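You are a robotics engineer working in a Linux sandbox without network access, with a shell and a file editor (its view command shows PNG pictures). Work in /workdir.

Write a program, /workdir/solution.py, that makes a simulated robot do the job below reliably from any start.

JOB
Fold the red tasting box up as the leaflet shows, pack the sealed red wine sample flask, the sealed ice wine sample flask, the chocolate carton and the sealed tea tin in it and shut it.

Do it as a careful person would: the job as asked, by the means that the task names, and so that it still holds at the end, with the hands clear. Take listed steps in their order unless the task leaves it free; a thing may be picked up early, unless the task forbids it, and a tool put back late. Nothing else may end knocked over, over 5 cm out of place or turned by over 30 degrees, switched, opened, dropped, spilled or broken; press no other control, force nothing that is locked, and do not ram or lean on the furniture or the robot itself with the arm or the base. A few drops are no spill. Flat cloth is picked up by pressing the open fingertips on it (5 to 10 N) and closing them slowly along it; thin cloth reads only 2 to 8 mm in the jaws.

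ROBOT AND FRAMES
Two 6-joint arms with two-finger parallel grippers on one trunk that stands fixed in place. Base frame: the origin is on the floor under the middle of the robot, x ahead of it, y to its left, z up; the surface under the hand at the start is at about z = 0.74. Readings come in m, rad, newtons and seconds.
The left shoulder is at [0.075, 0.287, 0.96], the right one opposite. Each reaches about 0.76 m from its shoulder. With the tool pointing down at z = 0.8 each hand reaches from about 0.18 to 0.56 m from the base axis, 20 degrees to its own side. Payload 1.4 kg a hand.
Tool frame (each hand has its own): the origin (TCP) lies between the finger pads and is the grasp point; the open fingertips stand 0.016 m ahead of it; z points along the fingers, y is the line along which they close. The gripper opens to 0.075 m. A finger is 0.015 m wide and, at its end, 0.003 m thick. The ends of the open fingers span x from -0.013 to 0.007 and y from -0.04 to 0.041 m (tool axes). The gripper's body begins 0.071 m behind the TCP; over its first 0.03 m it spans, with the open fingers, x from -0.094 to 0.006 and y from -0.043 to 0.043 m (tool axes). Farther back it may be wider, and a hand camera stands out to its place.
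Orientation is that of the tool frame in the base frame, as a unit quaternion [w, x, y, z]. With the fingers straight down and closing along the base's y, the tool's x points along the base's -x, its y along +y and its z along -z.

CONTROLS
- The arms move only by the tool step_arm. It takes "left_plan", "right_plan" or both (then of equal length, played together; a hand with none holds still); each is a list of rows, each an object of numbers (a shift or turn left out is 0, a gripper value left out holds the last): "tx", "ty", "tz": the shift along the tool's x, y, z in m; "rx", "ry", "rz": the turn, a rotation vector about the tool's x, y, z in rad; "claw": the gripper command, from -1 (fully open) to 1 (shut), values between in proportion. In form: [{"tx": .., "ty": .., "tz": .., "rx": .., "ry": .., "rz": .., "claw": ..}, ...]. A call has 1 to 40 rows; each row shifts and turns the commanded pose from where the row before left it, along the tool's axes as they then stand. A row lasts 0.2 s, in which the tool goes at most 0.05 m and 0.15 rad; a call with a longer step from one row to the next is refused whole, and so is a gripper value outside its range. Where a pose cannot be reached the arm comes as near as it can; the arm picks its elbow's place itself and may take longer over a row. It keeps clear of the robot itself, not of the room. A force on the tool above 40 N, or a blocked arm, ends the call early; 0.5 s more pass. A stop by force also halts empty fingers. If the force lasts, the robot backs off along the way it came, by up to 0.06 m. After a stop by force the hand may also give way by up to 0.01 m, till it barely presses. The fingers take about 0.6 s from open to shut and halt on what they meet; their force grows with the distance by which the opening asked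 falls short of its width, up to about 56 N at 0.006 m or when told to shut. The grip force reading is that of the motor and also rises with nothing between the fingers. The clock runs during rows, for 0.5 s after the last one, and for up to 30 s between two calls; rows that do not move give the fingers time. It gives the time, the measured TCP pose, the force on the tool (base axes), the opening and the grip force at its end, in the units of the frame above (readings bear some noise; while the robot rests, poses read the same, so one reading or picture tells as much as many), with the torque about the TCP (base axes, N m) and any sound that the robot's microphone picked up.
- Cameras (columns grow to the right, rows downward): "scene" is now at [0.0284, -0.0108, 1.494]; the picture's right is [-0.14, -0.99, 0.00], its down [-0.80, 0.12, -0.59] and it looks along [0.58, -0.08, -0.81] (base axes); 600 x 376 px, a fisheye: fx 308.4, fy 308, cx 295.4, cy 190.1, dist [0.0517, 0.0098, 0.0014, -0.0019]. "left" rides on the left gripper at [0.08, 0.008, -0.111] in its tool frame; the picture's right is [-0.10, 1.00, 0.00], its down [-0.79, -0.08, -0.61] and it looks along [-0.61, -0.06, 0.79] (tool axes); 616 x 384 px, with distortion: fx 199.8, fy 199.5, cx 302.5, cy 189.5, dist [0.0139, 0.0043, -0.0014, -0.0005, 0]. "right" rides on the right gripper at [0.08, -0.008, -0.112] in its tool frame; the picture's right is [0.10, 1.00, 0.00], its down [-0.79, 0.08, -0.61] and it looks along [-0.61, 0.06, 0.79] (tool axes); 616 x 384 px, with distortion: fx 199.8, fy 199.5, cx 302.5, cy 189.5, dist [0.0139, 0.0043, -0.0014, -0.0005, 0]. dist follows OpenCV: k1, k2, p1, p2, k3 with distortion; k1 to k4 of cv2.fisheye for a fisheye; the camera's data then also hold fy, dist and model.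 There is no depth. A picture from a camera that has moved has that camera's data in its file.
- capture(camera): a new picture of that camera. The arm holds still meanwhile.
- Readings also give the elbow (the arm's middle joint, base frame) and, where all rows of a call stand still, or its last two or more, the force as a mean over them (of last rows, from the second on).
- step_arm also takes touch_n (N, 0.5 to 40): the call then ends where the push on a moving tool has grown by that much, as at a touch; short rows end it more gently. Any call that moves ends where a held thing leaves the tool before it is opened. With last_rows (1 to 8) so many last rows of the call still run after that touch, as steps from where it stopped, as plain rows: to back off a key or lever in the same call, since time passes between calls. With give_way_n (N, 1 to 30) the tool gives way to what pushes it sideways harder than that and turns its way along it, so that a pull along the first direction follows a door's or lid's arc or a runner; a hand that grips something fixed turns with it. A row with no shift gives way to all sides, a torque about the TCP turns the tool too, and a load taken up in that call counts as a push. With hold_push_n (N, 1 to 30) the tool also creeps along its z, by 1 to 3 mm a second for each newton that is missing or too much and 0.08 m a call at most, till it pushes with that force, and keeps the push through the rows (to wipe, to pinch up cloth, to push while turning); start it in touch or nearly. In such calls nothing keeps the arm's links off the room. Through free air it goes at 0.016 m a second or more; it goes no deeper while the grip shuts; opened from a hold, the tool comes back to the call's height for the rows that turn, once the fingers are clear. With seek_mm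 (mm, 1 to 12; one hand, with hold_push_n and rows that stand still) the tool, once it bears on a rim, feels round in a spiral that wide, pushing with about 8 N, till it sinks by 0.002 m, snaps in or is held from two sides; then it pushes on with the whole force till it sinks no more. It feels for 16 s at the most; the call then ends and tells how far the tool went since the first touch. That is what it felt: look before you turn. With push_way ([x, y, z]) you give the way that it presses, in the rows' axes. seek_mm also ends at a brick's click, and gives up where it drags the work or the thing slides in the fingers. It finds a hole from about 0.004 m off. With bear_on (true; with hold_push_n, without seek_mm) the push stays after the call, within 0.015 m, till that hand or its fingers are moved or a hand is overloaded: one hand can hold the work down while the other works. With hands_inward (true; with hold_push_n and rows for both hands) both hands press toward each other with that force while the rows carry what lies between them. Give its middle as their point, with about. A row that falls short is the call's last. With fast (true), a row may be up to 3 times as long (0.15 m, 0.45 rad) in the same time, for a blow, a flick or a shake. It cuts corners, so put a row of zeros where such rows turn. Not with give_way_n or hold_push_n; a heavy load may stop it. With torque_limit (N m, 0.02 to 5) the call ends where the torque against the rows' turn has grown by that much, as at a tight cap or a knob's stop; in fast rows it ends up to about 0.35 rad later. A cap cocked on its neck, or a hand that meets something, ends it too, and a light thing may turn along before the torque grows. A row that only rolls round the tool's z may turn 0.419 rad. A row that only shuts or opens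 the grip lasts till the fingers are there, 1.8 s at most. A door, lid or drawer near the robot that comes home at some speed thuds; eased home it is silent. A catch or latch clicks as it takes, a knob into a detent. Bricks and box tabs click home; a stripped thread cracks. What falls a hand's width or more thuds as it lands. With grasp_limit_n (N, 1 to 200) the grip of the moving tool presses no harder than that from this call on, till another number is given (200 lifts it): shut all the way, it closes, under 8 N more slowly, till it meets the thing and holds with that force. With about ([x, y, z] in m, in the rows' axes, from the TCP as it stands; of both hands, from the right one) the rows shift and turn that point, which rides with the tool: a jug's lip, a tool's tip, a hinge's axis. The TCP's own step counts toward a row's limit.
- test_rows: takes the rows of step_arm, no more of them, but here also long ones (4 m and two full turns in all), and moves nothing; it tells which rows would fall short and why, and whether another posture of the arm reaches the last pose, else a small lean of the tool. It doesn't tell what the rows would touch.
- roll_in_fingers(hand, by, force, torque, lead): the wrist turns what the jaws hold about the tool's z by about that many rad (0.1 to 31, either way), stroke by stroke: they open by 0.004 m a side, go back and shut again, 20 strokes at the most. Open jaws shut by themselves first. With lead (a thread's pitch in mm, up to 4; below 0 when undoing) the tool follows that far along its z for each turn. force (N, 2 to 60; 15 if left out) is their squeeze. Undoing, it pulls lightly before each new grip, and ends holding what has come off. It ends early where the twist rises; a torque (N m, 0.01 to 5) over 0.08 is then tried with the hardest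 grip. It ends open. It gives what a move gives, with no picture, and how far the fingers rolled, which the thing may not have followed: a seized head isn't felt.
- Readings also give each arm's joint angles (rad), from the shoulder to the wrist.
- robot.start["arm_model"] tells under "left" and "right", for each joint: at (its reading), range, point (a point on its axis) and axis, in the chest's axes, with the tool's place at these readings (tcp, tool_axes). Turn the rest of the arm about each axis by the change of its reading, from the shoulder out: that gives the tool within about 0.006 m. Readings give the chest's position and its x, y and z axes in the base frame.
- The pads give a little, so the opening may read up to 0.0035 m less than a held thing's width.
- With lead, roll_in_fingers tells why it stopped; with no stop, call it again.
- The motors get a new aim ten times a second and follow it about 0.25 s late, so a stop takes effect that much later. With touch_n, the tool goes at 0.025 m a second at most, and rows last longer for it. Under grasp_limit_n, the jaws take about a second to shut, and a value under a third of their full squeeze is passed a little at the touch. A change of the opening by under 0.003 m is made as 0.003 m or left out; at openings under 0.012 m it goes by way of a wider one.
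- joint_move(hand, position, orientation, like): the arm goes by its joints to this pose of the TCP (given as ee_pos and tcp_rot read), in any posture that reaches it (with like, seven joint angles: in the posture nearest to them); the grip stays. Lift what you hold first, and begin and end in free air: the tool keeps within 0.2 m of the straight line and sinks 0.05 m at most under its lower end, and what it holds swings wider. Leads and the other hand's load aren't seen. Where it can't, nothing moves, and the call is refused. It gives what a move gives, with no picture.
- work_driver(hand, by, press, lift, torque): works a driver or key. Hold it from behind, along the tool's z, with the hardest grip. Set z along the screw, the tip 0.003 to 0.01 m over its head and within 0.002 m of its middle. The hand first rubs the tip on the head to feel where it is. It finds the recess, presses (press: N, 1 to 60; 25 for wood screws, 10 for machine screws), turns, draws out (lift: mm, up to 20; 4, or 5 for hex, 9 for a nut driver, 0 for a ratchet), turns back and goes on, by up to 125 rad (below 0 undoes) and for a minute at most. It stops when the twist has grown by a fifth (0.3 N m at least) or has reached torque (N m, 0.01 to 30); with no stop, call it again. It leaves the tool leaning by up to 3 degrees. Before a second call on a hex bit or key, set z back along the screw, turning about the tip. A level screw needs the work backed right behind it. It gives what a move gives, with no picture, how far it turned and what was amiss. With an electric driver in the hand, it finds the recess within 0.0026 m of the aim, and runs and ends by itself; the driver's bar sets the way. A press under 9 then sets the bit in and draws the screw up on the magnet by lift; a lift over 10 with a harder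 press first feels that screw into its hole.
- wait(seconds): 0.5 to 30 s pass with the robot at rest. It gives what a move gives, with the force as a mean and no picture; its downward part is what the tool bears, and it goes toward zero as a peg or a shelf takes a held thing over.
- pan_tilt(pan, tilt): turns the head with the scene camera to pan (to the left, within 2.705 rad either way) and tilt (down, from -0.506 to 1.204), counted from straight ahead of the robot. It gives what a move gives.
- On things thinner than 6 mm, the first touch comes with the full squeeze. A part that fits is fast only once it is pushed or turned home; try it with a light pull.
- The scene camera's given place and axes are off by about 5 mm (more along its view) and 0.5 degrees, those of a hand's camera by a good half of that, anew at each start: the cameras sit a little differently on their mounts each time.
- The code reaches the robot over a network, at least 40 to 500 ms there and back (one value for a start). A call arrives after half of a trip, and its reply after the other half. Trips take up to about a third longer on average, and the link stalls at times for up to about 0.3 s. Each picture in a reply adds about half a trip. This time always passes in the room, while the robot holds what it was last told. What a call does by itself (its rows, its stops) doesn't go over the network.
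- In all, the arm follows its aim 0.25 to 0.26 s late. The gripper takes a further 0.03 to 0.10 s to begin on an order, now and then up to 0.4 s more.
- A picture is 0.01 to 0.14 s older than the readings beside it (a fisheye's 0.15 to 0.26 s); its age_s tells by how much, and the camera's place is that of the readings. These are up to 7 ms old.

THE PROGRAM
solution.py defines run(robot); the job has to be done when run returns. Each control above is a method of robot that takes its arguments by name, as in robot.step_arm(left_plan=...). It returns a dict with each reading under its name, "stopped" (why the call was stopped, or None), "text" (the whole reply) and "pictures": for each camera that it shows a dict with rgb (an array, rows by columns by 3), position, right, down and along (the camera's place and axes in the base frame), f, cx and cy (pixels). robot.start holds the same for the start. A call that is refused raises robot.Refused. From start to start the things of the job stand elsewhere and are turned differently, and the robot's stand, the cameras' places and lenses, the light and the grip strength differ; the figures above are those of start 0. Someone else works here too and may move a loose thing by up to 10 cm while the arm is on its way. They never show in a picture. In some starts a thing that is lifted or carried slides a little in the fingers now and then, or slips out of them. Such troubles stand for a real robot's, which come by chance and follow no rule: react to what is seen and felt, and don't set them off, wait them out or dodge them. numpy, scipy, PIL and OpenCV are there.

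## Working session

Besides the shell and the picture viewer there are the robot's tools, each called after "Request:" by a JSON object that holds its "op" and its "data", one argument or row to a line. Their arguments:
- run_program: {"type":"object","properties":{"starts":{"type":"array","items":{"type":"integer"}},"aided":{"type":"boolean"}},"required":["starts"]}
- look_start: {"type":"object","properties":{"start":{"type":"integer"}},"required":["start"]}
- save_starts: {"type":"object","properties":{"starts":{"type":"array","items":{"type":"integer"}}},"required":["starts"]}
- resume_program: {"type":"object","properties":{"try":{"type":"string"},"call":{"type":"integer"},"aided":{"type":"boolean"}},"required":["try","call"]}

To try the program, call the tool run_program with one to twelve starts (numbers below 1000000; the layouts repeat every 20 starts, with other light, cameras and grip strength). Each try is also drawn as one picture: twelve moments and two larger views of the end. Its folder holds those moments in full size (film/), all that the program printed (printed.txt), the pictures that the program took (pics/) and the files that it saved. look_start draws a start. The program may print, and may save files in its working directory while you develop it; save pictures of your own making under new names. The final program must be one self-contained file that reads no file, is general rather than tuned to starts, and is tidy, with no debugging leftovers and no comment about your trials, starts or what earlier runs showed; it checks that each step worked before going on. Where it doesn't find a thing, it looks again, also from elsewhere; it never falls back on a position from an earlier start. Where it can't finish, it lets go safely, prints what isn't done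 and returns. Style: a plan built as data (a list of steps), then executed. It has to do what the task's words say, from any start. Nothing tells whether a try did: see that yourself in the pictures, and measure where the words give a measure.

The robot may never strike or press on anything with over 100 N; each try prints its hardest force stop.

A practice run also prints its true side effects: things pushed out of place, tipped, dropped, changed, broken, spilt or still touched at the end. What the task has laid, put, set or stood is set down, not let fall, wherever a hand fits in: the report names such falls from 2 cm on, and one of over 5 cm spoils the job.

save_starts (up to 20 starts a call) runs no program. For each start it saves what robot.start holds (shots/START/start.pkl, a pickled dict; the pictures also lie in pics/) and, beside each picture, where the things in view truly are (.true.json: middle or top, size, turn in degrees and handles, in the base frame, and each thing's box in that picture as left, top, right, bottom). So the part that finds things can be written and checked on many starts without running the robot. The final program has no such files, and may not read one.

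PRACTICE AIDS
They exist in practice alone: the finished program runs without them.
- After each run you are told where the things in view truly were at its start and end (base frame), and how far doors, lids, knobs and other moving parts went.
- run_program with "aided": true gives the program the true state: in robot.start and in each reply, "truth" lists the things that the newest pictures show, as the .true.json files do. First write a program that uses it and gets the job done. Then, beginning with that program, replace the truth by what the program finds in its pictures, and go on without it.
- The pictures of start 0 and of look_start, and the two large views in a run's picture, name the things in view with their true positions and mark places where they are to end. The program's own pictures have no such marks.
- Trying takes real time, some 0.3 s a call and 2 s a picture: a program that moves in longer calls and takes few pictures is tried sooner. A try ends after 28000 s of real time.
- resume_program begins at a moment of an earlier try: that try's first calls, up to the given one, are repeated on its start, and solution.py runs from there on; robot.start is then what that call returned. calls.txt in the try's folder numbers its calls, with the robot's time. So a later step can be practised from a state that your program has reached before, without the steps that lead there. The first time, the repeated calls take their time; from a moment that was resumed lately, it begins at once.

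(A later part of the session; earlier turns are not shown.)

```bash
cd /workdir && cat src/z_run.py && cat dev/final.py && cat dev/dryall.sh && ls runs 2>/dev/null | tail -5; ls
```

```text
# ---------------------------------------------------------------- the job

def folded(crease, least):
    """The test that a crease stays at some angle. It asks a degree less after each further try."""
    return lambda rig: rig.belief.angles[crease] >= least - rig.attempt


def is_poised(rig):
    """The back wall is far enough ahead of the lid to stand up when that is drawn over."""
    back, lid = lid_angles(rig)
    return back - lid > 8 - 3 * rig.attempt


def is_shut(rig):
    back, lid = lid_angles(rig)
    return back > 82 and back + lid > 176


# A step: what it is for, what does it and with which arguments, what tells that it is done (None: having run),
# which creases are looked at afterward, and which earlier steps are seen to again before it is tried again.
Step = namedtuple('Step', 'purpose act arguments done watch needs', defaults=((), None, (), ()))
LID_READY = [
    Step('bring the tray to the middle', slide, ([MIDDLE],), partial(is_at, place=MIDDLE)),
    *(Step(f'fold the {h} wing in', fold_lid_flap, (h, f'{h} wing', WING), folded(f'{h} wing', 85.5),
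           ['lid', f'{h} wing']) for h in HANDS),
    Step('fold the tuck in', fold_lid_flap, ('right', 'tuck', TUCK), folded('tuck', 52), ['lid', 'tuck']),
    Step('raise the back wall', fold_lid_flap, ('left', 'left wing', FOLDED_WING), is_poised, ['lid', 'tuck']),
    Step('spread the sides', spread_sides)]
PLAN = [
    Step('find the flat box', calibrate),
    Step('find the samples', locate_all),
    Step('choose where to fold the box', choose_bench),
    *(Step(f'set the {name} aside', set_aside, (name,), partial(is_aside, name=name))
      for name, item in ITEMS.items() if not item.flask),
    Step('fold the right side up', raise_side, ('right',), folded('right side', 72), ['right side']),
    Step('slide the box into place', slide_to_bench, (), lambda rig: is_at(rig, rig.course[-1])),
    Step('find the samples again', locate_all),
    *(Step(f'take the {name} out of the way', set_aside, (name,), partial(is_aside, name=name)) for name in ITEMS),
    Step('fold the left side up', raise_side, ('left',), folded('left side', 72), ['left side']),
    *(Step(f'fold the {h} {end} ear in', fold_ear, (h, end), folded(f'{h} {end} ear', least), [f'{h} {end} ear'])
      for h in HANDS for end, least in EAR_RESTS.items()),
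    Step('fold the front wall up', tip_tray, ('front wall', TIPS_FORWARD, 200, 380), folded('front wall', 28),
         ['front wall']),
    Step('roll the inner wall in and press its tabs home', close_front, ('left',), is_latched,
         ['inner wall', 'right side']),
    Step('fold the back wall up', tip_tray, ('back wall', TIPS_BACK, 18, 345), folded('back wall', 26), ['back wall']),
    *(Step(f'pack the {name}', pack, (name,), partial(is_packed, name=name)) for name in ITEMS),
    *LID_READY,
    Step('shut the lid', shut_lid, ('left',), is_shut, ['lid', 'tuck', 'left wing', 'right wing'], LID_READY)]


def let_go(rig):
    """Put back a sample that is still held, stop pressing, open the fingers and lift both hands."""
    for hand, origin in rig.load.items():
        if rig.width(hand) > 15:
            rig.travel({hand: rig.lifted(hand, origin, 40)})
            rig.go({hand: [origin]}, step=12)
    rig.load = {}
    rig.go({h: [Aim(*rig.tool(h), min(rig.width(h) + 14, OPEN), NO_PUSH)] * 3 for h in HANDS}, gap=-np.inf)
    up = {h: rig.lifted(h, rig.aim[h], 85) for h in HANDS}
    rig.go_any([{h: [aim._replace(R=turn(U, -SIGN[h] * lean) @ aim.R)] for h, aim in up.items()}
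                for lean in (0, 10, 20)], step=15, grasp_limit_n=200)
    for hand in HANDS:
        rig.pin(hand)
    rig.show(*HANDS, tag='pinned')  # dev


def carry_out(rig, step, tries=5):
    """Work at a step till it is done. After a mishap, let go and take stock before trying again."""
    mishap, rig.attempt = None, 0
    for attempt in range(tries + 1):
        try:
            if mishap:
                let_go(rig)
                survey(rig, step.watch)
                mishap = None
            if attempt and step.watch:
                measure(rig, step.watch)
            if step.done and step.done(rig):
                return
            if attempt < tries:
                for earlier in step.needs if attempt else ():
                    carry_out(rig, earlier, 2)
                rig.say(f'== #{rig.calls} {step.purpose} {attempt or ""}')  # dev
                rig.attempt = attempt
                step.act(rig, *step.arguments)
                if not step.done:
                    return
        except (Failed, rig.robot.Refused) as error:
            mishap = error
            rig.say(f'#{rig.calls} MISHAP {error}')  # dev
    raise Failed(mishap or f'{tries} tries did not do it')


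def run(robot):
    rig = Rig(robot)
    for index, step in enumerate(PLAN):
        try:
            carry_out(rig, step)
        except Failed as error:
            print(f'Could not {step.purpose}: {error}.')
            print('Not done:', '; '.join(later.purpose for later in PLAN[index:]))
            for withdraw in (let_go, park):
                with suppress(Failed, robot.Refused):
                    withdraw(rig)
            return
    print('The box is folded, packed and shut.')


# builds the final solution.py (no harness, no dev lines)
import glob
s=''.join(l for f in sorted(glob.glob('/workdir/src/*.py')) for l in open(f) if not l.rstrip().endswith('# dev'))
open('/workdir/solution.py','w').write(s.rstrip()+'\n')
export OMP_NUM_THREADS=1 OPENBLAS_NUM_THREADS=1
(echo ${@:-$(seq 0 19)}) | tr ' ' '\n' | xargs -P2 -n1 python3 /workdir/dev/dry.py | sed -E 's/File "solution.py", line [0-9]+, in (run|main|carry_out)( \/ )?//g' | sort -n | cut -c1-330
060_start133
061_start133
062_start133
063_start133
064_start133
__pycache__
dev
old
pics
runs
shots
solution.py
src
start0
view
```

```bash
cd /workdir && cat dev/mk.py; echo ------; cat dev/e14*; echo ------; cat dev/e15*; echo -----; cat runs/060_start133/out.txt | cut -c1-220 | head -70
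```

```text
# mk.py exp1,exp2 [RUN CALL]
import sys,pickle,glob
st=None
if len(sys.argv)>2: st=pickle.load(open(glob.glob(f'/workdir/runs/{sys.argv[2]}*/states.pkl')[0],'rb'))[int(sys.argv[3])]
rd=lambda n:open(f'/workdir/dev/{n}.py').read()
open('/workdir/solution.py','w').write(''.join(open(f).read() for f in sorted(glob.glob('/workdir/src/*.py')))+f'\nSTATE={st!r}\n'+rd('harness')+''.join(rd(n) for n in sys.argv[1].split(',')))
import shutil; shutil.copy('/workdir/solution.py','/tmp/sol_dev.py')
------
def main(g):
    g.reply=g.robot.start; g.wait(0.5)
    for h in HANDS: g.start_anew(h); g.pin(h)
    measure(g,['lid','tuck'])
    for p in PLAN[[p.purpose for p in PLAN].index('raise the back wall'):]:
        carry_out(g,p,4)
    g.tell('END')
------
DIG=1
def main(g):
    g.reply=g.robot.start; g.wait(0.5)
    for h in HANDS: g.start_anew(h); g.pin(h)
    measure(g,['lid','tuck'])
    hand,name,s,other='left','left wing',1,'right'
    def grip(back,lid,angle=93,width=0,away=0,way=114):
        R,shift=placed({'back wall':back,'lid':lid,name:angle})[name]
        return g.pose(R@vec(180,126,0)+shift,R@pinching(-way,-1),width,away*UP)
    press=[g.pose((-25,-96*s,z),mirrored(other,down(0,0,-60)),0,force=-f*UP) for z,f in ((64,0),(51,0),(51,8))]
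    a=lid_angles(g)
    g.travel({hand:grip(*a,90,46,35),other:press[0]},110); g.go({other:press[1:]},step=8); g.check(hand); g.settle(hand)
    g.go({hand:[grip(*a,90,46)]},step=15); g.pinch({hand:grip(*a,90)})
    def truth(tag):
        T={t['name'].replace('red tasting box','').strip():t for t in g.io['T']}
        if 'left lid wing' in T and '' in T and 'lid' in T:
            p=(np.array(T['left lid wing']['centre'])-T['']['centre'])*1000@turn(UP,T['']['yaw']+90); L=T['lid']['now']
            g.say(tag,'BW~',round(bearing(p[0]-65,p[2])-bearing(52+65.3*cos(L)-20*sin(L),65.3*sin(L)+20*cos(L)),1))
    for st in ((45,22),(55,22),(62,22),(70,22),(78,22),(87,22),(90,28)):
        g.go({hand:[grip(*st)]},step=15); truth(st)
    g.wait(6); truth('w')
    for st in ((78,22),(62,22),(50,22)):
        g.go({hand:[grip(*st)]},step=15); truth(st)
    g.go({hand:[grip(50,22,93,24,w) for w in (0,0,0,45)]},step=15); truth('free')
    measure(g,['lid','tuck']); g.titems()
-----
#398 REVISED BW 38->30 L 24->36
OFF wall top 84 92
OFF inner wall 100 88
#398 [lid,tuck] t=1008 est BW=30 FW=89 IW=100 L=34 LBE=88 LFE=90 LS=91 LW=88 RBE=90 RFE=90 RS=90 RW=88 T=63 WT=84 B339,0,-3 | true IW=87.7 LBE=87.5 LFE=89.6 LS=89.3 LW=90.6 RBE=85.1 RFE=89.6 RS=89.3 RW=89.9 WT=91.5 B332,
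#400 main r -24,-96,49 e 1,0,-2 F -1,0,10 w0 | FW=89.5 IW=87.7 L=33.0 LBE=87.5 LS=89.3 LW=90.6 RBE=85.2 RFE=89.6 RS=89.5 WT=91.5 B332,1,741,-4,0
#404 main l 115,101,93 e -1,-1,-1 F -2,1,0 w46 | FW=89.5 IW=87.7 L=33.0 LBE=87.5 LW=90.6 RBE=85.2 RFE=89.6 RS=89.5 T=63.1 WT=91.5 B332,1,741,-4,0
#405 pinch l 116,103,94 e 0,1,0 F 0,1,0 w1 | FW=89.5 IW=87.7 L=33.1 LBE=87.4 LW=90.6 RBE=85.2 RFE=89.6 RS=89.5 T=63.1 WT=91.5 B333,0,741,-4,0
#406 main l 106,100,103 e 2,-1,-2 F 2,0,-1 w1 | FW=89.5 IW=87.7 L=24.7 LBE=87.4 LW=92.9 RBE=86.6 RFE=89.6 RS=89.5 T=63.1 WT=91.5 B333,0,741,-4,0
(45, 22) BW~ 40.4
#407 main l 88,100,109 e 3,-1,-1 F 1,-1,1 w1 | IW=87.7 L=25.8 LBE=87.4 LS=89.3 LW=93.3 RBE=87.3 RFE=89.6 RS=89.5 T=63.1 WT=91.5 B333,0,741,-4,0
(55, 22) BW~ 49.3
#408 main l 75,100,112 e 3,-1,0 F 3,-1,-1 w1 | L=25.4 LBE=87.7 LS=89.3 LW=93.3 RBE=87.8 RFE=89.6 RS=89.5 RW=89.9 T=63.1 WT=91.5 B332,0,741,-4,0
(62, 22) BW~ 56.4
#409 main l 59,100,112 e 2,-1,1 F 1,-1,0 w1 | L=25.4 LBE=88.2 LS=89.3 LW=92.9 RBE=88.3 RFE=89.6 RS=89.5 RW=89.9 T=63.1 WT=91.5 B332,1,741,-4,0
(70, 22) BW~ 64.7
#410 main l 44,100,111 e 2,-1,1 F 1,0,0 w1 | L=26.4 LBE=88.6 LS=89.3 LW=93.2 RBE=88.7 RFE=89.6 RS=89.5 RW=89.9 T=63.1 WT=91.5 B332,1,741,-4,0
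(78, 22) BW~ 71.9
#410 main l 44,100,111 e 2,-1,1 F 1,0,0 w1 | L=26.4 LBE=88.6 LS=89.3 LW=93.2 RBE=88.7 RFE=89.6 RS=89.5 RW=89.9 T=63.1 WT=91.5 B332,1,741,-4,0
#410 File "solution.py", line 2019, in run / File "solution.py", line 2041, in main / File "solution.py", line 1988, in go / File "solution.py", line 844, in go / File "solution.py", line 834, in route <run_path>.OutOfRe
```

```bash
cd /workdir && cat src/e_rig.py
```

```text
# ---------------------------------------------------------------- moving

# Where the fingertips are to be in the base frame, the grip's width (None: as it is), and the force and torque
# with which they are to press there.
Aim = namedtuple('Aim', 'tip R width wrench')
NO_PUSH = np.zeros(6)


def blend(a, b, part):
    return Aim(a.tip + (b.tip - a.tip) * part, a.R @ matrix(rotvec(a.R.T @ b.R) * part),
               a.width + (b.width - a.width) * part, a.wrench + (b.wrench - a.wrench) * part)


def row_count(a, b, step, swing):
    """How many rows lead from one aim to the next. A change of the push shifts the command, too."""
    way, push = norm(b.tip - a.tip), norm((b.wrench - a.wrench)[:3])
    return int(np.ceil(max(way / step, norm(rotvec(a.R.T @ b.R)) / swing, push / 2.5, (way + 10 * push) / 44, 1)))


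def as_steps(command, rows):
    """Aims and their commands as rows of step_arm, each a step from the command before."""
    for aim, (tip, R) in rows:
        (last_tip, last_R), command = command, (tip, R)
        shift = (tip - last_tip - TIP * (R - last_R)[:, 2]) @ last_R / 1000
        values = [*shift, *rotvec(last_R.T @ R), np.clip(1 - 2 * aim.width / OPEN, -1, 1)]
        yield dict(zip(('tx', 'ty', 'tz', 'rx', 'ry', 'rz', 'claw'), map(float, values)))


class Rig:
    """The robot, with what is known of its errors and of the box."""

    def __init__(self, robot):
        self.robot, self.reply = robot, robot.start
        self.arms = {h: Arm(robot.start['arm_model'][h], np.array(robot.start['chest position'])) for h in HANDS}
        self.belief = Belief(self.arms)
        self.bias = {h: np.zeros(6) for h in HANDS}
        self.command = {h: self.read(h) for h in HANDS}
        self.aim = {h: Aim(*self.tool(h), self.width(h), NO_PUSH) for h in HANDS}
        self.spots, self.evidence, self.load, self.course, self.clicks, self.attempt = {}, {}, {}, [], 0, 0

    def call(self, control, **arguments):
        reply = getattr(self.robot, control)(**arguments)
        if 'left_ee_pos' in reply:
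            self.reply = reply
        self.clicks += (reply.get('heard') or '').count('click')
        return reply

    def read(self, hand):
        w, x, y, z = self.reply[hand + '_tcp_rot']
        R = Rotation.from_quat([x, y, z, w]).as_matrix()
        return 1000 * np.array(self.reply[hand + '_ee_pos']) + TIP * R[:, 2], R

    def q(self, hand):
        return self.arms[hand].solve(*self.read(hand), np.array(self.reply[hand + '_joint angles'])[JOINTS])[0]

    def width(self, hand):
        return 1000 * self.reply[hand + '_gripper_width']

    def tool(self, hand):
        return self.belief.tool(hand, self.q(hand))

    def at(self, hand, point=(0, 0, 0)):
        """Where a point of the tool, given from the tip, truly is in the box frame."""
        tip, R = self.tool(hand)
        return self.belief.in_box(tip + R @ point)

    def pose(self, place, R, width=None, point=(0, 0, 0), force=(0, 0, 0)):
        """The Aim that puts a point of the tool at a place and presses there, all given in the box frame."""
        origin, axes = self.belief.box
        lever, force = axes @ R @ point, axes @ force
        return Aim(origin + axes @ place - lever, axes @ R, width, np.r_[force, np.cross(lever, force)])

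    def stance(self, hand, q, aim):
        """The joints' command for an aim that they reach at q, and the arm's balls, both true and as commanded."""
        arm, width = self.arms[hand], aim.width or 0
        command = np.clip(arm.pressing(q, aim.wrench) + self.bias[hand], *(arm.limits + [0.013, -0.013]).T)
        return command, np.array([self.belief.balls(hand, q, width), arm.balls(command, width)])

    def route(self, paths, step, swing, gap):
        """Cut the hands' paths into rows. Gives each hand's aims and commands, row by row."""
        aims, q = dict(self.aim), {h: self.q(h) for h in HANDS}
        balls = {h: self.stance(h, q[h], aims[h])[1] for h in HANDS}
        least_gap = min(gap, clearance(*balls.values()) - 3)
        rows = {h: [] for h in paths}
        for k in range(max(map(len, paths.values()))):
            goals = {h: path[min(k, len(path) - 1)] for h, path in paths.items()}
            goals = {h: g._replace(width=aims[h].width) if g.width is None else g for h, g in goals.items()}
            count = max(row_count(aims[h], goal, step, swing) for h, goal in goals.items())
            for i in range(count):
                for h, goal in goals.items():
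                    aim, arm = blend(aims[h], goal, (i + 1) / count), self.arms[h]
                    q[h], miss = self.belief.joints(h, aim.tip, aim.R, q[h])
                    command, balls[h] = self.stance(h, q[h], aim)
                    if miss > 1 or arm.room(q[h]) < -0.01 or shelf_clearance(balls[h]) < 1:
                        raise OutOfReach(f'the {h} hand cannot reach {self.belief.in_box(aim.tip).round()}')
                    rows[h].append((aim, arm.pose(command)[:2]))
                if clearance(*balls.values()) < least_gap:
                    raise OutOfReach('the hands would meet')
            aims.update(goals)
        return rows

    def go(self, paths, step=30, swing=0.11, gap=5, slips=2, **options):
        """Take each hand through its list of aims, both in step and a gap apart, by at most step (mm) and swing (rad)
        a row. It goes on after a few stops for card that slides out from between the fingers."""
        rows = self.route(paths, step, swing, gap)
        while any(rows.values()):
            plans = {h + '_plan': list(as_steps(self.command[h], rows[h][:40])) for h in rows}
            reply = self.call('step_arm', **plans, **options)
            cut = re.search(r'(?:stopped in|out of reach.*?) row (\d+)', reply['text'])
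            done = int(cut[1]) if cut else 40
            for h in rows:
                (self.aim[h], self.command[h]), rows[h] = rows[h][:done][-1], rows[h][done:]
            if reply['stopped']:
                remainder = {h: [self.aim[h]] + [aim for aim, _ in rows.get(h, [])] for h in HANDS}
                for h in HANDS:
                    self.start_anew(h)
                if 'left the tool' in reply['stopped']:
                    if slips and not self.load:
                        return self.go(remainder, step + 1, swing + 0.005, gap, slips - 1, **options)
                    self.load = {}
            if reply['stopped'] or 'out of reach' in reply['text']:
                raise Failed(f"a move was cut short ({reply['stopped'] or 'out of reach'})")

    def go_any(self, choices, **options):
        """Go by the first of some choices of paths that the arms can follow."""
        for paths in choices[:-1]:
            with suppress(OutOfReach):
                return self.go(paths, **options)
        self.go(choices[-1], **options)

    def descend(self, hand, path, step):
        """Go through a path, at whose end nothing may hold the fingers up."""
        self.go({hand: path}, step=step, gap=0)
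        if self.tool(hand)[0][2] > path[-1].tip[2] + 10:
            raise Failed(f'something is in the way of the {hand} hand')

    def start_anew(self, hand):
        """The robot has taken the hand's present pose for its command."""
        self.command[hand], self.aim[hand] = self.read(hand), Aim(*self.tool(hand), self.aim[hand].width, NO_PUSH)

    def pin(self, hand):
        """Give the robot the hand's command outright, in case a row that fell short has left it elsewhere."""
        tip, R = self.command[hand]
        self.call('joint_move', hand=hand, position=list((tip - TIP * R[:, 2]) / 1000),
                  orientation=list(np.roll(Rotation.from_matrix(R).as_quat(), 1)),
                  like=self.reply[hand + '_joint angles'])

    def settle(self, *hands, within=1.5, tries=2):
        """Work off what sag and friction leave between free hands and their aims."""
        for _ in range(tries):
            off = [h for h in hands if norm(self.tool(h)[0] - self.aim[h].tip) > within]
            if not off:
                return
            for h in off:
                q = self.q(h)
                wanted = self.belief.joints(h, self.aim[h].tip, self.aim[h].R, q)[0]
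                self.bias[h] = np.clip(self.bias[h] + 0.8 * (wanted - q), -0.04, 0.04)
            self.go({h: [self.aim[h]] for h in off})

    def pinch(self, aims, **options):
        """Shut the fingers on the card at these aims."""
        self.go({h: [aim] * 2 for h, aim in aims.items()}, step=15, **options)
        if min(map(self.width, aims)) < CARD / 4:
            raise Failed('the fingers have missed the card')

    def wait(self, seconds):
        self.call('wait', seconds=seconds)

    def shoot(self, camera):
        picture = self.call('capture', camera=camera)['pictures'][camera]
        return Shot(camera, picture, {h: self.q(h) for h in HANDS}, {h: self.width(h) for h in HANDS})

    def learn(self, shot, radius=8):
        """Update the belief by a shot; the aims follow, so that the hands stay where they are."""
        q = {h: self.belief.joints(h, aim.tip, aim.R, self.q(h))[0] for h, aim in self.aim.items()}
        counts = self.belief.update(shot, radius)
        self.aim = {h: Aim(*self.belief.tool(h, q[h]), aim.width, aim.wrench) for h, aim in self.aim.items()}
        return counts

    def look(self, camera, radius=8):
        return self.learn(self.shoot(camera), radius)

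    def check(self, hand, shift=3):
        """Take a fresh look at the box, which may have slid, with this hand's camera or else another."""
        self.belief.loosen(shift)
        if not any(self.look(camera, 10) for camera in (hand, OTHER[hand], 'scene')):
            raise Failed('the box is not where it was')

    def posture(self, hand, aim):
        """The joint readings for an aim, the arm's balls there, and how freely it gets there (below 0: not at all)."""
        q, miss = self.belief.joints(hand, aim.tip, aim.R, self.arms[hand].posture(aim.tip, aim.R))
        balls = self.stance(hand, q, aim)[1]
        gap = min(shelf_clearance(balls), (balls[0, 2 * len(FINGER):] @ [0, 0, 1, -1]).min() - TABLE - 4)
        freedom = min(300 * (self.arms[hand].room(q) - 0.05), 2 * gap - 8, 100 * (q[2] - 0.4))
        return q, balls, -miss if miss > 1 else freedom

    def lifted(self, hand, aim, height):
        """An aim without its push and at least this high over the table, leaning if only that gets it there."""
        aim = aim._replace(tip=vec(*aim.tip[:2], max(aim.tip[2], TABLE + height)), wrench=NO_PUSH)
        axis = np.cross(aim.tip - self.arms[hand].points[0], UP)
        leaning = (aim._replace(R=turn(axis / norm(axis), lean) @ aim.R) for lean in range(0, 31, 5))
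        return next((a for a in leaning if self.posture(hand, a)[2] > 0), aim)

    def card_gap(self, hand, aim):
        """The gap between the card and a hand there, with the sample that it may hold."""
        load = [np.r_[aim.tip + turn(UP, angle) @ U * 35, 9] for angle in range(0, 360, 45) if hand in self.load]
        return card_clearance(self.belief.angles, self.belief.in_box([*self.posture(hand, aim)[1][0], *load]))

    def over(self, hand, goal, height, start=None):
        """A path up to this height, or as much higher as the card needs, across as the joints take it, and down."""
        for level in range(height, 251, 30):
            ends = [self.lifted(hand, aim, level) for aim in (start or self.aim[hand], goal)]
            a, b = (self.posture(hand, aim)[0] for aim in ends)
            across = [self.lifted(hand, Aim(*self.belief.tool(hand, q), goal.width, NO_PUSH), level - 10)
                      for q in np.linspace(a, b, 10)[1:-1]]
            if all(self.card_gap(hand, aim) > 14 for aim in across):
                break
        return [ends[0], across[2], across[5], ends[1], goal]

    def travel(self, goals, height=85):
        """Take the hands over the work to their goals: together, one after the other, or by way of their rests."""
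        paths = {h: self.over(h, goal, height) for h, goal in goals.items()}
        choices = [paths] + [{h: path if h == first else path[:1] * 3 + path for h, path in paths.items()}
                             for first in goals]
        away = {h: self.over(h, rest(h), height) for h in goals}
        back = {h: self.over(h, goal, height, rest(h))[1:] for h, goal in goals.items()}
        for last in goals:
            choices.append({h: away[h] + away[h][-1:] * 3 + back[h] if h == last else path[:1] * 4 + path
                            for h, path in paths.items()})
        self.go_any(choices, step=40, swing=0.135)


def rest(hand):
    """Where a hand waits, out of the other one's way and out of the head camera's view of the box."""
    return Aim(vec(300, 430 * SIGN[hand], 930), down(-30 * SIGN[hand], -10), None, NO_PUSH)
```

```bash
cd /workdir && cat src/a_math.py | sed -n 1,80p; cat src/c_box.py
```

```text
"""Fold the red tasting box, pack the four samples in it and shut it.

Lengths are in mm, forces in N and angles in degrees, except for joint angles and rotation vectors (rad).
The box frame has its origin on the table under the middle of the box's floor, u toward the lid, v to the left.
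"""
import re
from collections import namedtuple
from contextlib import suppress
from functools import partial

import cv2
import numpy as np
from scipy.spatial.distance import cdist
from scipy.spatial.transform import Rotation

HANDS = ('left', 'right')
SIGN = {'left': 1, 'right': -1}
OTHER = {'left': 'right', 'right': 'left'}
TABLE = 740.0
U, V, UP = np.eye(3)
MIRROR = np.diag([1.0, -1.0, 1.0])


class Failed(Exception):
    """A step that cannot be done."""


class OutOfReach(Failed):
    """A path that the arms cannot follow."""


def vec(*values):
    return np.array(values, float)


def norm(a):
    return float(np.linalg.norm(a))


def cos(degrees):
    return np.cos(np.radians(degrees))


def sin(degrees):
    return np.sin(np.radians(degrees))


def bearing(x, y):
    return np.degrees(np.arctan2(y, x))


def matrix(rotvec):
    return cv2.Rodrigues(np.array(rotvec, float))[0]


def rotvec(R):
    return Rotation.from_matrix(R).as_rotvec()


def turn(axis, degrees):
    return matrix(np.radians(degrees) * np.asarray(axis))


def down(yaw=0, pitch=0, roll=0):
    """Tool axes. At zero the fingers point down, with the camera toward the robot; a negative pitch leans the
    hand toward its camera, a negative roll to the camera's left."""
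    return turn(UP, yaw) @ turn(V, pitch) @ turn(U, roll) @ np.diag([-1.0, 1.0, -1.0])


def mirrored(hand, a):
    """A point or tool axes, given for the left hand, for this hand."""
    a = np.array(a, float)
    if hand == 'left':
        return a
    return MIRROR @ a @ MIRROR if a.ndim == 2 else MIRROR @ a


# ---------------------------------------------------------------- the box

CARD = 1.6
# A panel of the flat blank: what it hangs on, a point of its crease, the way out from the crease, its outline
# (which begins and ends at that crease) and those sides of the outline where further panels hang on it.
Panel = namedtuple('Panel', 'parent hinge out outline creases')


def blank():
    def both(half):
        return half + [(u, -v) for u, v in half[::-1]]

    panels = {
        'floor': (None, (0, 0), (1, 0), both([(-65, 106), (65, 106)]), (0, 1, 2)),
        'front wall': ('floor', (-65, 0), (-1, 0), both([(-65, 106), (-117, 106)]), (1,)),
        'wall top': ('front wall', (-117, 0), (-1, 0), both([(-117, 104), (-121, 104)]), (1,)),
        'inner wall': ('wall top', (-121, 0), (-1, 0), both([(-121, 103.6), (-171.5, 100.8), (-171.5, 76),
                                                             (-173.5, 75), (-173.5, 41), (-171.5, 40)]), ()),
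        'back wall': ('floor', (65, 0), (1, 0), both([(65, 106), (117, 106)]), (1,)),
        'lid': ('back wall', (117, 0), (1, 0), both([(117, 102), (238.2, 102)]), (0, 1, 2)),
        'tuck': ('lid', (238.2, 0), (1, 0), both([(238.2, 98.1), (283.2, 86)]), ())}
    for side, s in SIGN.items():
        for name, parent, hinge, out, outline, creases in (
                ('side', 'floor', (0, 106), (0, 1), [(-62.5, 106), (-62.5, 157.2), (62.5, 157.2), (62.5, 106)], (0, 2)),
                ('front ear', side + ' side', (-62.5, 130), (-1, 0),
                 [(-62.5, 157.2), (-102, 156.2), (-121.7, 146.3), (-121.7, 108), (-62.5, 108)], ()),
                ('back ear', side + ' side', (62.5, 130), (1, 0),
                 [(62.5, 157.2), (99.8, 156.1), (119.3, 146.1), (119.3, 108), (62.5, 108)], ()),
                ('wing', 'lid', (170, 102), (0, 1),
                 [(120.9, 102), (127.3, 118.2), (142.7, 132.1), (170.2, 147.1), (216.3, 147), (234.1, 102)], ())):
            panels[f'{side} {name}'] = (parent, vec(1, s) * hinge, vec(1, s) * out, vec(1, s) * outline, creases)
    return {name: Panel(parent, vec(*hinge, 0), vec(*out, 0), np.c_[outline, np.zeros(len(outline))], creases)
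            for name, (parent, hinge, out, outline, creases) in panels.items()}


PANELS = blank()
CREASES = list(PANELS)[1:]
# The angles at which each crease may be found; the lid's and the inner wall's together with those that carry them.
POSTURES = {crease: [{crease: angle} for angle in range(0, 97, 4)] for crease in CREASES}
POSTURES['lid'] = [{'back wall': back, 'lid': lid} for back in range(30, 91, 6) for lid in range(-6, 91, 6)
                   if back > 80 or back + lid < 125]
POSTURES['inner wall'] = [{'front wall': wall, 'wall top': roll, 'inner wall': roll}
                          for wall in range(36, 91, 6) for roll in range(0, 91, 6) if wall < 80 or roll > 80]


def placed(angles):
    """For each panel, the turn and shift that take it from the flat blank to its place in the box frame."""
    places = {'floor': (np.eye(3), UP * CARD / 2)}
    for name in CREASES:
        panel = PANELS[name]
        R, shift = places[panel.parent]
        fold = turn(np.cross(panel.out, UP), angles.get(name, 0))
        places[name] = (R @ fold, shift + R @ (panel.hinge - fold @ panel.hinge))
    return places


def lineage(name):
    """The creases between a panel and the floor."""
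    return [name] + lineage(PANELS[name].parent) if name in CREASES else []


def bounds(outline):
    """Outward normals and offsets of the sides of an outline's convex hull."""
    hull = cv2.convexHull(outline[:, :2].astype(np.float32))[:, 0].astype(float)
    along = np.roll(hull, -1, 0) - hull
    normals = np.c_[along[:, 1], -along[:, 0]] / np.linalg.norm(along, axis=1)[:, None]
    return normals, (hull * normals).sum(1)


BOUNDS = {name: bounds(panel.outline) for name, panel in PANELS.items()}


def beyond(name, points):
    """How far points, given as on the flat blank, lie outside a panel's outline."""
    normals, offsets = BOUNDS[name]
    return (points[:, :2] @ normals.T - offsets).max(1)


def card_clearance(angles, balls):
    """The gap between the card and some balls."""
    gaps = []
    for name, (R, shift) in placed(angles).items():
        flat = (balls[:, :3] - shift) @ R
        gaps.append(np.hypot(np.maximum(beyond(name, flat), 0), flat[:, 2]) - balls[:, 3])
    return np.min(gaps)


def rim_samples(spacing=4):
    """Points along the panels' outlines: panel, place, outward direction and whether the card is cut there."""
    samples = []
    for index, panel in enumerate(PANELS.values()):
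        ends = np.roll(panel.outline, -1, 0)
        sense = np.sign(np.cross(panel.outline, ends)[:, 2].sum())
        for side, (a, b) in enumerate(zip(panel.outline, ends)):
            count = int(norm(b - a) / spacing - 0.5)
            cut = side not in panel.creases and side < len(ends) - 1
            samples += [(index, a + (b - a) * (k + 1) / (count + 1), sense * np.cross(b - a, UP) / norm(b - a), cut)
                        for k in range(count)]
    return [np.array(column) for column in zip(*samples)]


def face_samples(spacing=14):
    """Points spread over the panels: panel and place."""
    grid = np.mgrid[-175:290:spacing, -154:160:spacing, 0:1].reshape(3, -1).T.astype(float)
    inside = [grid[beyond(name, grid) < 0] for name in PANELS]
    return np.repeat(np.arange(len(inside)), [len(part) for part in inside]), np.vstack(inside)


RIM_PANEL, RIM, RIM_OUT, RIM_CUT = rim_samples()
FACE_PANEL, FACE = face_samples()
SPACE = np.mgrid[-180:290:17, -160:161:20, 0:200:19].reshape(3, -1).T.astype(float)
MOVED_BY = np.array([[crease in lineage(name) for crease in CREASES] for name in PANELS])


def first_hit(places, eye, targets):
    """Where rays from the eye first meet the card, in parts of the way to their targets (infinite if never)."""
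    first = np.full(len(targets), np.inf)
    for name, (R, shift) in places.items():
        start, rays = (eye - shift) @ R, (targets - eye) @ R
        part = -start[2] / np.where(np.abs(rays[:, 2]) < 1e-9, 1e-9, rays[:, 2])
        hit = (part > 0) & (beyond(name, start + part[:, None] * rays) < 0.5)
        first = np.where(hit, np.minimum(first, part), first)
    return first
```

```bash
cd /workdir && cat src/b_arm.py; cat dev/harness.py | cut -c1-260; cat runs/059_start133/out.txt | cut -c1-250 | head -60
```

```text
# ---------------------------------------------------------------- the arms

JOINTS = [0, 1, 3, 4, 5, 6]
TIP = 16.0
OPEN = 75.0
SHELF_X, SHELF_Z = 168, 865
STIFFNESS = 1000 * vec(75, 70, 75, 12, 11, 10)
# Spread of the errors of an arm: joint zeros, base shift and turn, sag, backlash, camera shift and turn.
ARM_SPREAD = np.repeat([0.02, 0.05, 6, 0.015, 0.003, 0.01, 0.005, 2, 0.004], [3, 3, 3, 3, 2, 2, 2, 3, 3])


def finger_balls():
    balls = []
    for back, radius in ((3, 2), (9, 2.5), (16, 3.2), (24, 4.4), (33, 6), (44, 9), (56, 12.5), (68, 14)):
        width = 12.5 + 0.85 * back + 1.4 * max(0, back - 50)
        for x in np.linspace(6 - radius, 6 - width + radius, int(width / (1.6 * radius + 1)) + 1):
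            balls.append((x, radius, -back, radius))
    return np.array(balls)


FINGER = finger_balls()
PALM = np.array([(x, y, -91, 14) for x in (-6, -31, -57, -82) for y in (-34, -11, 11, 34)]
                + [(-44, 0, -back, 30) for back in (120, 145, 170, 190)] + [(-82, 0, -115, 18)]
                + [(x, 0, -134, 7) for x in range(-10, 80, 12)] + [(88, 0, -135, 20)], float)


def clearance(one, other):
    """The gap between two arms, each given by its balls as they truly lie and as they are commanded."""
    return min((cdist(a[:, :3], b[:, :3]) - a[:, 3:] - b[:, 3]).min() for a, b in zip(one, other))


def shelf_clearance(balls):
    return (np.linalg.norm(np.maximum(balls[..., ::2] - [SHELF_X, SHELF_Z], 0), axis=-1) - balls[..., 3]).min()


class Arm:
    """Kinematics of one arm, up to the point between its fingertips."""

    def __init__(self, model, chest):
        self.zero = np.array(model['at'])[JOINTS]
        self.limits = np.array(model['range'])[JOINTS]
        self.points = 1000 * (np.array(model['point'])[JOINTS] + chest)
        axes = np.array(model['axis'])[JOINTS]
        self.axes = axes / np.linalg.norm(axes, axis=1)[:, None]
        self.tool = Rotation.from_matrix(np.array(model['tool_axes']).T).as_matrix()
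        self.tip = 1000 * (np.array(model['tcp']) + chest) + TIP * self.tool[:, 2]

    def pose(self, q):
        """The tip, the tool axes, and a point on and the direction of each joint's axis."""
        R, shift, points, axes = np.eye(3), np.zeros(3), [], []
        for point, axis, angle in zip(self.points, self.axes, q - self.zero):
            points.append(R @ point + shift)
            axes.append(R @ axis)
            step = matrix(axis * angle)
            shift = shift + R @ (point - step @ point)
            R = R @ step
        return R @ self.tip + shift, R @ self.tool, np.array(points), np.array(axes)

    def jacobian(self, q):
        tip, R, points, axes = self.pose(q)
        return tip, R, np.vstack([np.cross(axes, tip - points).T, axes.T])

    def pressing(self, q, wrench):
        """The command under which the soft joints, held at q, press with this force and torque."""
        return q + self.jacobian(q)[2].T @ wrench / STIFFNESS

    def solve(self, tip, R, q):
        """The joint angles near q for this pose, and by how much they miss it."""
        for _ in range(40):
            at, axes, J = self.jacobian(q)
            miss = np.r_[tip - at, 200 * rotvec(R @ axes.T)]
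            if norm(miss) < 0.02:
                break
            J[3:] *= 200
            step = J.T @ np.linalg.solve(J @ J.T + 10 * np.eye(6), miss)
            q = q + step * min(1, 0.4 / np.abs(step).max())
        return q, norm(miss)

    def posture(self, tip, R):
        """The joint angles for a pose with the elbow up and the wrist not flipped."""
        q = vec(0.6, 0.6, 1.7, 0.7, 1.57, 0)
        q[5] = np.radians(bearing(*(self.pose(q)[1].T @ R[:, 0])[:2])) * np.sign(self.axes[5] @ self.tool[:, 2])
        q = self.solve(tip, R, q)[0]
        q[5] = (q[5] + np.pi) % (2 * np.pi) - np.pi
        return q

    def room(self, q):
        """How far the joints are from their stops."""
        return min((q - self.limits[:, 0]).min(), (self.limits[:, 1] - q).min())

    def error_effects(self, q):
        """The pose as read, and the shift and turn at the tip that each error of ARM_SPREAD brings."""
        tip, R, points, axes = self.pose(q)
        J = np.vstack([np.cross(axes, tip - points).T, axes.T])
        load = np.zeros(6)
        for mass, middle, last in ((1.4, points[1:3].mean(0), 1), (1.0, points[2:4].mean(0), 2),
                                   (0.8, points[4], 3), (0.7, points[5] + 40 * R[:, 2], 5)):
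            load[:last + 1] -= 0.0098 * mass * np.cross(axes, middle - points)[:last + 1, 2]
        eye, nil = np.eye(3), np.zeros((3, 3))
        base = np.block([[eye, np.cross(eye, tip - points[0]).T], [nil, eye]])
        mount = np.block([[R, np.cross(R.T, R @ vec(-80, 0, 127)).T], [nil, R]])
        return tip, R, np.hstack([J, base, (J * load)[:, 1:5], (J * np.tanh(load / 0.05))[:, 3:5], mount])

    def balls(self, q, width):
        """Balls (x, y, z, radius) that fill the fingers, the hand and the arm."""
        tip, R, points, axes = self.pose(q)
        finger = FINGER + [0, width / 2, 0, 0]
        hand = np.vstack([finger, finger * [1, -1, 1, 1], PALM])
        hand[:, :3] = hand[:, :3] @ R.T + tip
        wrist = points[5] - 35.3 * R[:, 2]
        out = (points[4] - wrist) / norm(points[4] - wrist)
        elbow = points[2] + np.cross(points[3] - points[2], axes[2]) * 0.2
        links = [(wrist + out * d, 33) for d in (45, 75)] + [((wrist + points[3]) / 2 + out * 35, 30)]
        links += [(points[3] + axes[3] * d, 36) for d in (-15, 15)] + [(points[2], 55)]
        links += [(elbow + (points[3] - elbow) * t, 34) for t in np.linspace(0.1, 0.9, 7)]
        links += [(points[1] + (points[2] - points[1]) * t, 40) for t in np.linspace(0, 0.8, 6)]
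        return np.vstack([hand, [np.r_[middle, radius] for middle, radius in links]])


import pickle, traceback
DRY=False; DIG=0; CHEAT=False
def I(v): return ','.join(str(int(round(x))) for x in v)
def AB(n): return ''.join(w[0] for w in n.replace('red tasting box ','').replace('lid wing','wing').replace('lid flap','tuck').split()).upper()
def tang(T): return ' '.join(sorted(f"{AB(t['name'])}={t['now']:.{DIG}f}" for t in T or [] if 'now' in t and abs(t['now'])>2))+''.join(f" B{I(np.array(t['centre'])*1000)},{t['yaw']+90:.0f},{t.get('tilt',0):.0f}" for t in T or [] if t['name']=='red tasting box'
class Dev(Rig):
    def __init__(s,robot):
        s.io=dict(out=open('out.txt','w'),log=[],states={},T=None,A={})
        if STATE:
            d=pickle.loads(STATE); A={}
            for h in HANDS: A[h]=Arm.__new__(Arm); A[h].__dict__.update(d['arms'][h])
            b=Belief(A); b.__dict__.update(d['belief']); d.update(arms=A,belief=b,aim={h:Aim(*a) for h,a in d['aim'].items()},load={h:Aim(*a) for h,a in (d['load'] or {}).items()},robot=robot); s.__dict__.update(d)
        else: s.calls=0; Rig.__init__(s,robot)
    def mark(s):
        d={k:v for k,v in s.__dict__.items() if k not in('io','robot')}
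        d.update(arms={h:a.__dict__ for h,a in s.arms.items()},belief={k:v for k,v in s.belief.__dict__.items() if k!='arms'},aim={h:tuple(a) for h,a in s.aim.items()},load={h:tuple(a) for h,a in s.load.items()},reply={k:v for k,v in s.reply.items() if k not i
        s.io['states'][s.calls]=pickle.dumps(d)
    def say(s,*a): print(*a,file=s.io['out'],flush=True)
    def call(s,control,**k):
        s.mark(); r=Rig.call(s,control,**k); s.calls+=1
        if r.get('truth'): s.io['T']=r['truth']
        for t in r.get('truth') or []:
            n=t['name'].replace('red tasting box ','').replace('lid wing','wing').replace('lid flap','tuck')
            if 'now' in t and n in CREASES: s.io['A'][n]=(t['now'],s.calls)
        extra=[(k,r[k]) for k in r if not any(x in k for x in ('allow','arm_model','_ee_pos','_tcp_rot','contact_force','wrist_torque','gripper_width','finger_force','joint angles','_elbow','chest','head pan','mean force','stops so far')) and k not in ('stoppe
        if extra: s.say(f'#{s.calls} !!',str(extra)[:200])
        return r
    def show(s,*hs,tag=''):
        o=f'#{s.calls} {tag}'
        for h in hs:
            t=s.at(h); o+=f" {h[0]} {I(t)} e {I(t-s.belief.in_box(s.aim[h].tip))} F {I(s.reply[h+'_contact_force'])} w{s.width(h):.0f}"
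        s.say(o,'|',tang(s.io['T']))
    def go(s,paths,*a,**k):
        import sys
        try: Rig.go(s,paths,*a,**k)
        finally:
            f=sys._getframe(1)
            if f.f_code.co_name not in ('settle','calibrate','go_any','take'): s.show(*(HANDS if f.f_code.co_name=='descend' else paths),tag=f.f_code.co_name)
    def shoot(s,camera):
        sh=Rig.shoot(s,camera); s.io['log'].append(dict(call=s.calls,shot=(camera,sh.picture,sh.q,sh.widths),x=s.belief.x.copy(),P=s.belief.P.copy(),truth=s.io['T'])); return sh
    def look(s,camera,*a,**k):
        if DRY: s.calls+=1; return {n:(50,50) for n in PANELS}
        r=Rig.look(s,camera,*a,**k); s.io['log'][-1].update(x1=s.belief.x.copy(),counts=r)
        if not r: s.say(f'#{s.calls} look {camera} FAILED')
        return r
    def tell(s,tag=''):
        s.say(f"#{s.calls} [{tag}] t={s.reply['time']:.0f} est",' '.join(sorted(f'{AB(n)}={a:.0f}' for n,a in s.belief.angles.items() if abs(a)>2)),'B'+I(s.belief.x[Belief.PLACE]),'| true',tang(s.io['T']))
    def titems(s):
        T={t['name']:t for t in s.io['T'] or []}; b=T.get('red tasting box')
        if b: s.say('items',' '.join(f"{n.replace('sealed ','')[:3]} {I((np.array(t['centre'])-b['centre'])*1000@turn(UP,b['yaw']+90))},{t['yaw']-b['yaw']:.0f}" for n,t in T.items() if 'sealed' in n or 'choc' in n))
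    def measured(s,creases):
        if not DRY: s.io['log'][-1].update(measure=creases,xm=s.belief.x.copy(),Pm=s.belief.P.copy(),A=dict(s.io['A']))
    def cheat(s):
        for n,(a,c) in s.io['A'].items():
            if abs(a-s.belief.angles[n])>6 and c>s.calls-4:
                s.say('CHEAT' if CHEAT else 'OFF',n,round(s.belief.angles[n]),round(a))
                if CHEAT: s.belief.expect(n,a,2)
def run(robot):
    np.set_printoptions(suppress=True,linewidth=200,precision=2)
    g=Dev(robot); _rv=Belief.revise
    def rv(b,*a):
        A=b.angles; r=not DRY and _rv(b,*a)
        if r: g.say(f'#{g.calls} REVISED',*(f'{AB(n)} {A[n]:.0f}->{x:.0f}' for n,x in b.angles.items() if x!=A[n]))
        return r
    Belief.revise=rv
    try: main(g)
    except Exception: g.say(f'#{g.calls}',' / '.join(l.strip() for l in traceback.format_exc().splitlines() if 'File' in l and 'line' in l)[-300:],traceback.format_exc().splitlines()[-1])
    g.mark(); pickle.dump(g.io['log'],open('log.pkl','wb')); pickle.dump(g.io['states'],open('states.pkl','wb'))
#398 REVISED BW 38->30 L 24->36
OFF wall top 84 92
OFF inner wall 100 88
#398 [lid,tuck] t=1008 est BW=30 FW=89 IW=100 L=34 LBE=88 LFE=90 LS=91 LW=88 RBE=90 RFE=90 RS=90 RW=88 T=63 WT=84 B339,0,-3 | true IW=88 LBE=88 LFE=90 LS=89 LW=91 RBE=85 RFE=90 RS=89 RW=90 WT=92 B332,0,741,-4,0
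== #398 raise the back wall 
left wing 108 (50, 20) 100.0 88
#400 fold_lid_flap r -24,-95,49 e 1,1,-2 F -2,0,8 w0 | FW=90 IW=88 L=33 LBE=88 LS=89 LW=91 RBE=85 RFE=90 RS=90 WT=92 B332,1,741,-4,0
#403 fold_lid_flap l 116,103,94 e -1,0,1 F -1,2,0 w46 | FW=90 IW=88 L=33 LBE=88 LW=91 RBE=85 RFE=90 RS=90 T=63 WT=92 B332,1,741,-4,0
#404 pinch l 116,104,94 e -1,1,1 F -1,0,1 w1 | FW=90 IW=88 L=33 LBE=87 LW=88 RBE=85 RFE=90 RS=90 T=63 WT=92 B333,0,741,-4,0
#405 fold_lid_flap l 99,98,108 e 1,0,0 F 1,-1,0 w1 | FW=90 IW=88 L=23 LBE=87 LW=100 RBE=87 RFE=90 RS=90 T=63 WT=92 B333,0,741,-4,0
#407 fold_lid_flap l 98,100,108 e 0,-1,0 F 4,-3,-2 w1 | FW=90 IW=88 L=22 LBE=87 LW=94 RBE=87 RFE=90 RS=90 T=63 WT=92 B333,0,741,-4,0
#408 fold_lid_flap l 41,99,114 e 2,1,1 F 1,0,2 w1 | L=19 LBE=89 LS=89 LW=99 RBE=89 RFE=90 RS=90 RW=90 T=63 WT=92 B330,1,741,-3,0
#410 fold_lid_flap l 105,104,101 e -4,3,-2 F -3,2,0 w1 | FW=90 IW=88 L=26 LBE=88 LW=93 RBE=86 RFE=90 RS=90 T=63 WT=92 B330,1,741,-3,0
#411 fold_lid_flap l 78,97,134 e 1,-2,0 F 1,-1,0 w24 | FW=90 IW=88 L=27 LBE=88 LW=91 RBE=86 RFE=90 RS=90 T=63 WT=92 B330,1,741,-3,0
OFF wall top 84 92
OFF inner wall 100 88
#415 [lid,tuck] t=1046 est BW=30 FW=89 IW=100 L=27 LBE=88 LFE=90 LS=91 LW=88 RBE=90 RFE=90 RS=90 RW=88 T=63 WT=84 B336,0,-2 | true IW=88 LBE=88 LFE=90 LS=89 LW=91 RBE=85 RFE=90 RS=89 RW=90 WT=92 B329,0,741,-3,0
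== #415 raise the back wall 1
left wing 108 (50, 20) 100.0 88
#417 fold_lid_flap r -22,-96,48 e 3,0,-3 F -1,0,8 w0 | FW=90 IW=88 L=27 LBE=88 LW=91 RBE=85 RFE=90 RS=89 T=63 WT=92 B329,0,741,-3,0
#420 fold_lid_flap l 121,104,91 e -3,1,-2 F -3,1,0 w46 | FW=90 IW=88 L=27 LBE=88 LW=91 RBE=85 RFE=90 RS=89 T=63 WT=92 B329,0,741,-3,0
#421 pinch l 123,103,92 e -1,1,-1 F 0,0,0 w1 | FW=90 IW=88 L=27 LBE=87 LW=89 RBE=85 RFE=90 RS=89 T=63 WT=92 B330,0,741,-3,0
#422 fold_lid_flap l 99,99,106 e 2,2,-2 F 0,-2,0 w1 | FW=90 IW=88 L=23 LBE=87 LW=101 RBE=87 RFE=90 RS=89 T=63 WT=92 B330,0,741,-3,0
#424 fold_lid_flap l 99,102,106 e 1,1,-2 F 0,-1,-2 w1 | FW=90 IW=88 L=22 LBE=87 LW=94 RBE=87 RFE=90 RS=89 T=63 WT=92 B330,0,741,-3,0
#425 fold_lid_flap l 39,102,112 e 1,4,-1 F 2,0,0 w1 | L=20 LBE=89 LS=89 LW=98 RBE=89 RFE=90 RS=89 RW=90 T=63 WT=92 B325,1,741,0,0
#427 fold_lid_flap l 106,105,98 e -3,4,-5 F -3,3,0 w1 | FW=90 IW=88 L=27 LBE=88 LW=93 RBE=87 RFE=90 RS=90 T=63 WT=92 B326,0,741,-1,0
#428 fold_lid_flap l 78,97,132 e 0,-1,-2 F 1,-1,0 w24 | FW=90 IW=88 L=27 LBE=88 LW=91 RBE=86 RFE=90 RS=90 T=63 WT=92 B326,0,741,-1,0
OFF wall top 84 92
OFF inner wall 100 88
#432 [lid,tuck] t=1082 est BW=31 FW=89 IW=100 L=27 LBE=88 LFE=90 LS=91 LW=88 RBE=90 RFE=90 RS=90 RW=88 T=63 WT=84 B333,0,0 | true IW=88 LBE=88 LFE=90 LS=89 LW=91 RBE=85 RFE=90 RS=89 RW=90 WT=92 B326,-1,741,-1,0
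== #432 raise the back wall 2
left wing 108 (50, 20) 100.0 88
#434 fold_lid_flap r -24,-96,49 e 1,0,-2 F -2,-1,10 w0 | FW=90 IW=88 L=27 LBE=88 LW=91 RBE=85 RFE=90 RS=89 T=63 WT=92 B326,-1,741,-1,0
#436 fold_lid_flap l 120,104,92 e -3,1,-1 F -1,2,0 w46 | FW=90 IW=88 L=27 LBE=88 LW=91 RBE=85 RFE=90 RS=89 T=63 WT=92 B326,0,741,-1,0
#437 pinch l 120,104,91 e -3,1,-2 F -2,1,0 w1 | FW=90 IW=88 L=27 LBE=87 LW=89 RBE=85 RFE=90 RS=89 T=63 WT=92 B326,0,741,-1,0
#438 fold_lid_flap l 97,99,104 e -1,1,-4 F 1,-1,-1 w1 | IW=88 L=23 LBE=87 LS=89 LW=100 RBE=87 RFE=90 RS=89 T=63 WT=92 B326,0,741,-1,0
#440 fold_lid_flap l 97,102,105 e -1,1,-3 F 1,-2,0 w1 | FW=90 IW=88 L=22 LBE=87 LS=89 LW=94 RBE=87 RFE=90 RS=89 WT=92 B326,0,741,-1,0
#441 fold_lid_flap l 38,101,110 e 0,3,-3 F 1,0,1 w1 | IW=88 L=21 LBE=89 LS=89 LW=98 RBE=89 RFE=90 RS=90 RW=90 WT=92 B322,1,741,1,0
#443 fold_lid_flap l 105,104,98 e -5,3,-5 F -2,2,0 w1 | FW=90 IW=88 L=26 LBE=87 LW=93 RBE=87 RFE=90 RS=90 T=63 WT=92 B324,0,741,0,0
#444 fold_lid_flap l 79,99,132 e 2,1,-2 F 1,-1,-1 w24 | FW=90 IW=88 L=27 LBE=87 LW=91 RBE=87 RFE=90 RS=90 T=63 WT=92 B324,0,741,0,0
OFF wall top 83 92
OFF inner wall 101 88
#448 [lid,tuck] t=1117 est BW=30 FW=89 IW=101 L=28 LBE=88 LFE=90 LS=91 LW=89 RBE=90 RFE=90 RS=90 RW=88 T=63 WT=83 B330,-1,1 | true FW=90 LBE=87 LFE=90 LS=89 LW=91 RBE=85 RFE=90 RS=90 RW=90 WT=92 B324,-1,741,0,0
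== #448 spread the sides 
#451 spread_sides l -22,91,76 e -2,0,-4 F 0,1,0 w0 r -23,-91,77 e -3,0,-3 F -1,-3,-1 w0 | FW=90 IW=88 LBE=87 LS=89 LW=91 RBE=85 RFE=90 RS=89 RW=90 WT=92 B324,-1,741,0,0
== #451 shut the lid 
#454 shut_lid l 161,7,98 e -1,-3,2 F 0,-1,2 w75 | BW=27 L=30 LBE=87 LS=89 LW=91 RBE=85 RFE=90 RS=89 RW=90 T=66 B324,-1,741,0,0
#456 descend l -23,3,125 e 20,-7,9 F 1,2,3 w75 r -14,-202,129 e 1,-2,-1 F 0,0,0 w74 | BW=62 FW=90 IW=88 L=56 LBE=90 LS=89 LW=91 RW=90 T=57 WT=92 B292,-8,741,0,0
#457 look right FAILED
#458 look left FAILED
#460 [drawn] t=1142 est BW=67 FW=89 IW=102 L=51 LBE=88 LFE=90 LS=91 LW=89 RBE=90 RFE=90 RS=90 RW=88 T=63 WT=82 B300,-8,1 | true BW=62 FW=90 IW=88 L=56 LS=89 LW=91 RS=89 RW=90 T=57 WT=92 B292,-8,741,0,0
#461 shut_lid l -6,19,197 e 3,3,-8 F -1,0,-1 w75 | FW=90 IW=88 L=34 LS=89 LW=90 RBE=85 RS=89 RW=90 T=57 WT=92 B280,-2,741,5,0
#461 MISHAP the lid does not come over freely
#462 let_go l -5,19,196 e 2,1,-2 F 1,1,1 w75 r 18,-196,128 e -1,0,-1 F -2,0,0 w74 | FW=90 IW=88 L=34 LS=89 LW=90 RBE=85 RS=89 RW=90 T=57 WT=92 B280,-2,741,5,0
#465 pinned l -5,19,195 e 1,1,-3 F -1,-1,0 w75 r 19,-197,129 e 0,-1,0 F -1,0,-1 w74 | FW=90 IW=88 L=34 LS=89 LW=90 RBE=85 RS=89 RW=90 T=57 WT=92 B280,-2,741,5,0
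#467 REVISED BW 48->30 L 28->42
#467 REVISED LW 89->72
#467 REVISED LW 72->92
OFF wall top 82 92
OFF inner wall 102 88
```

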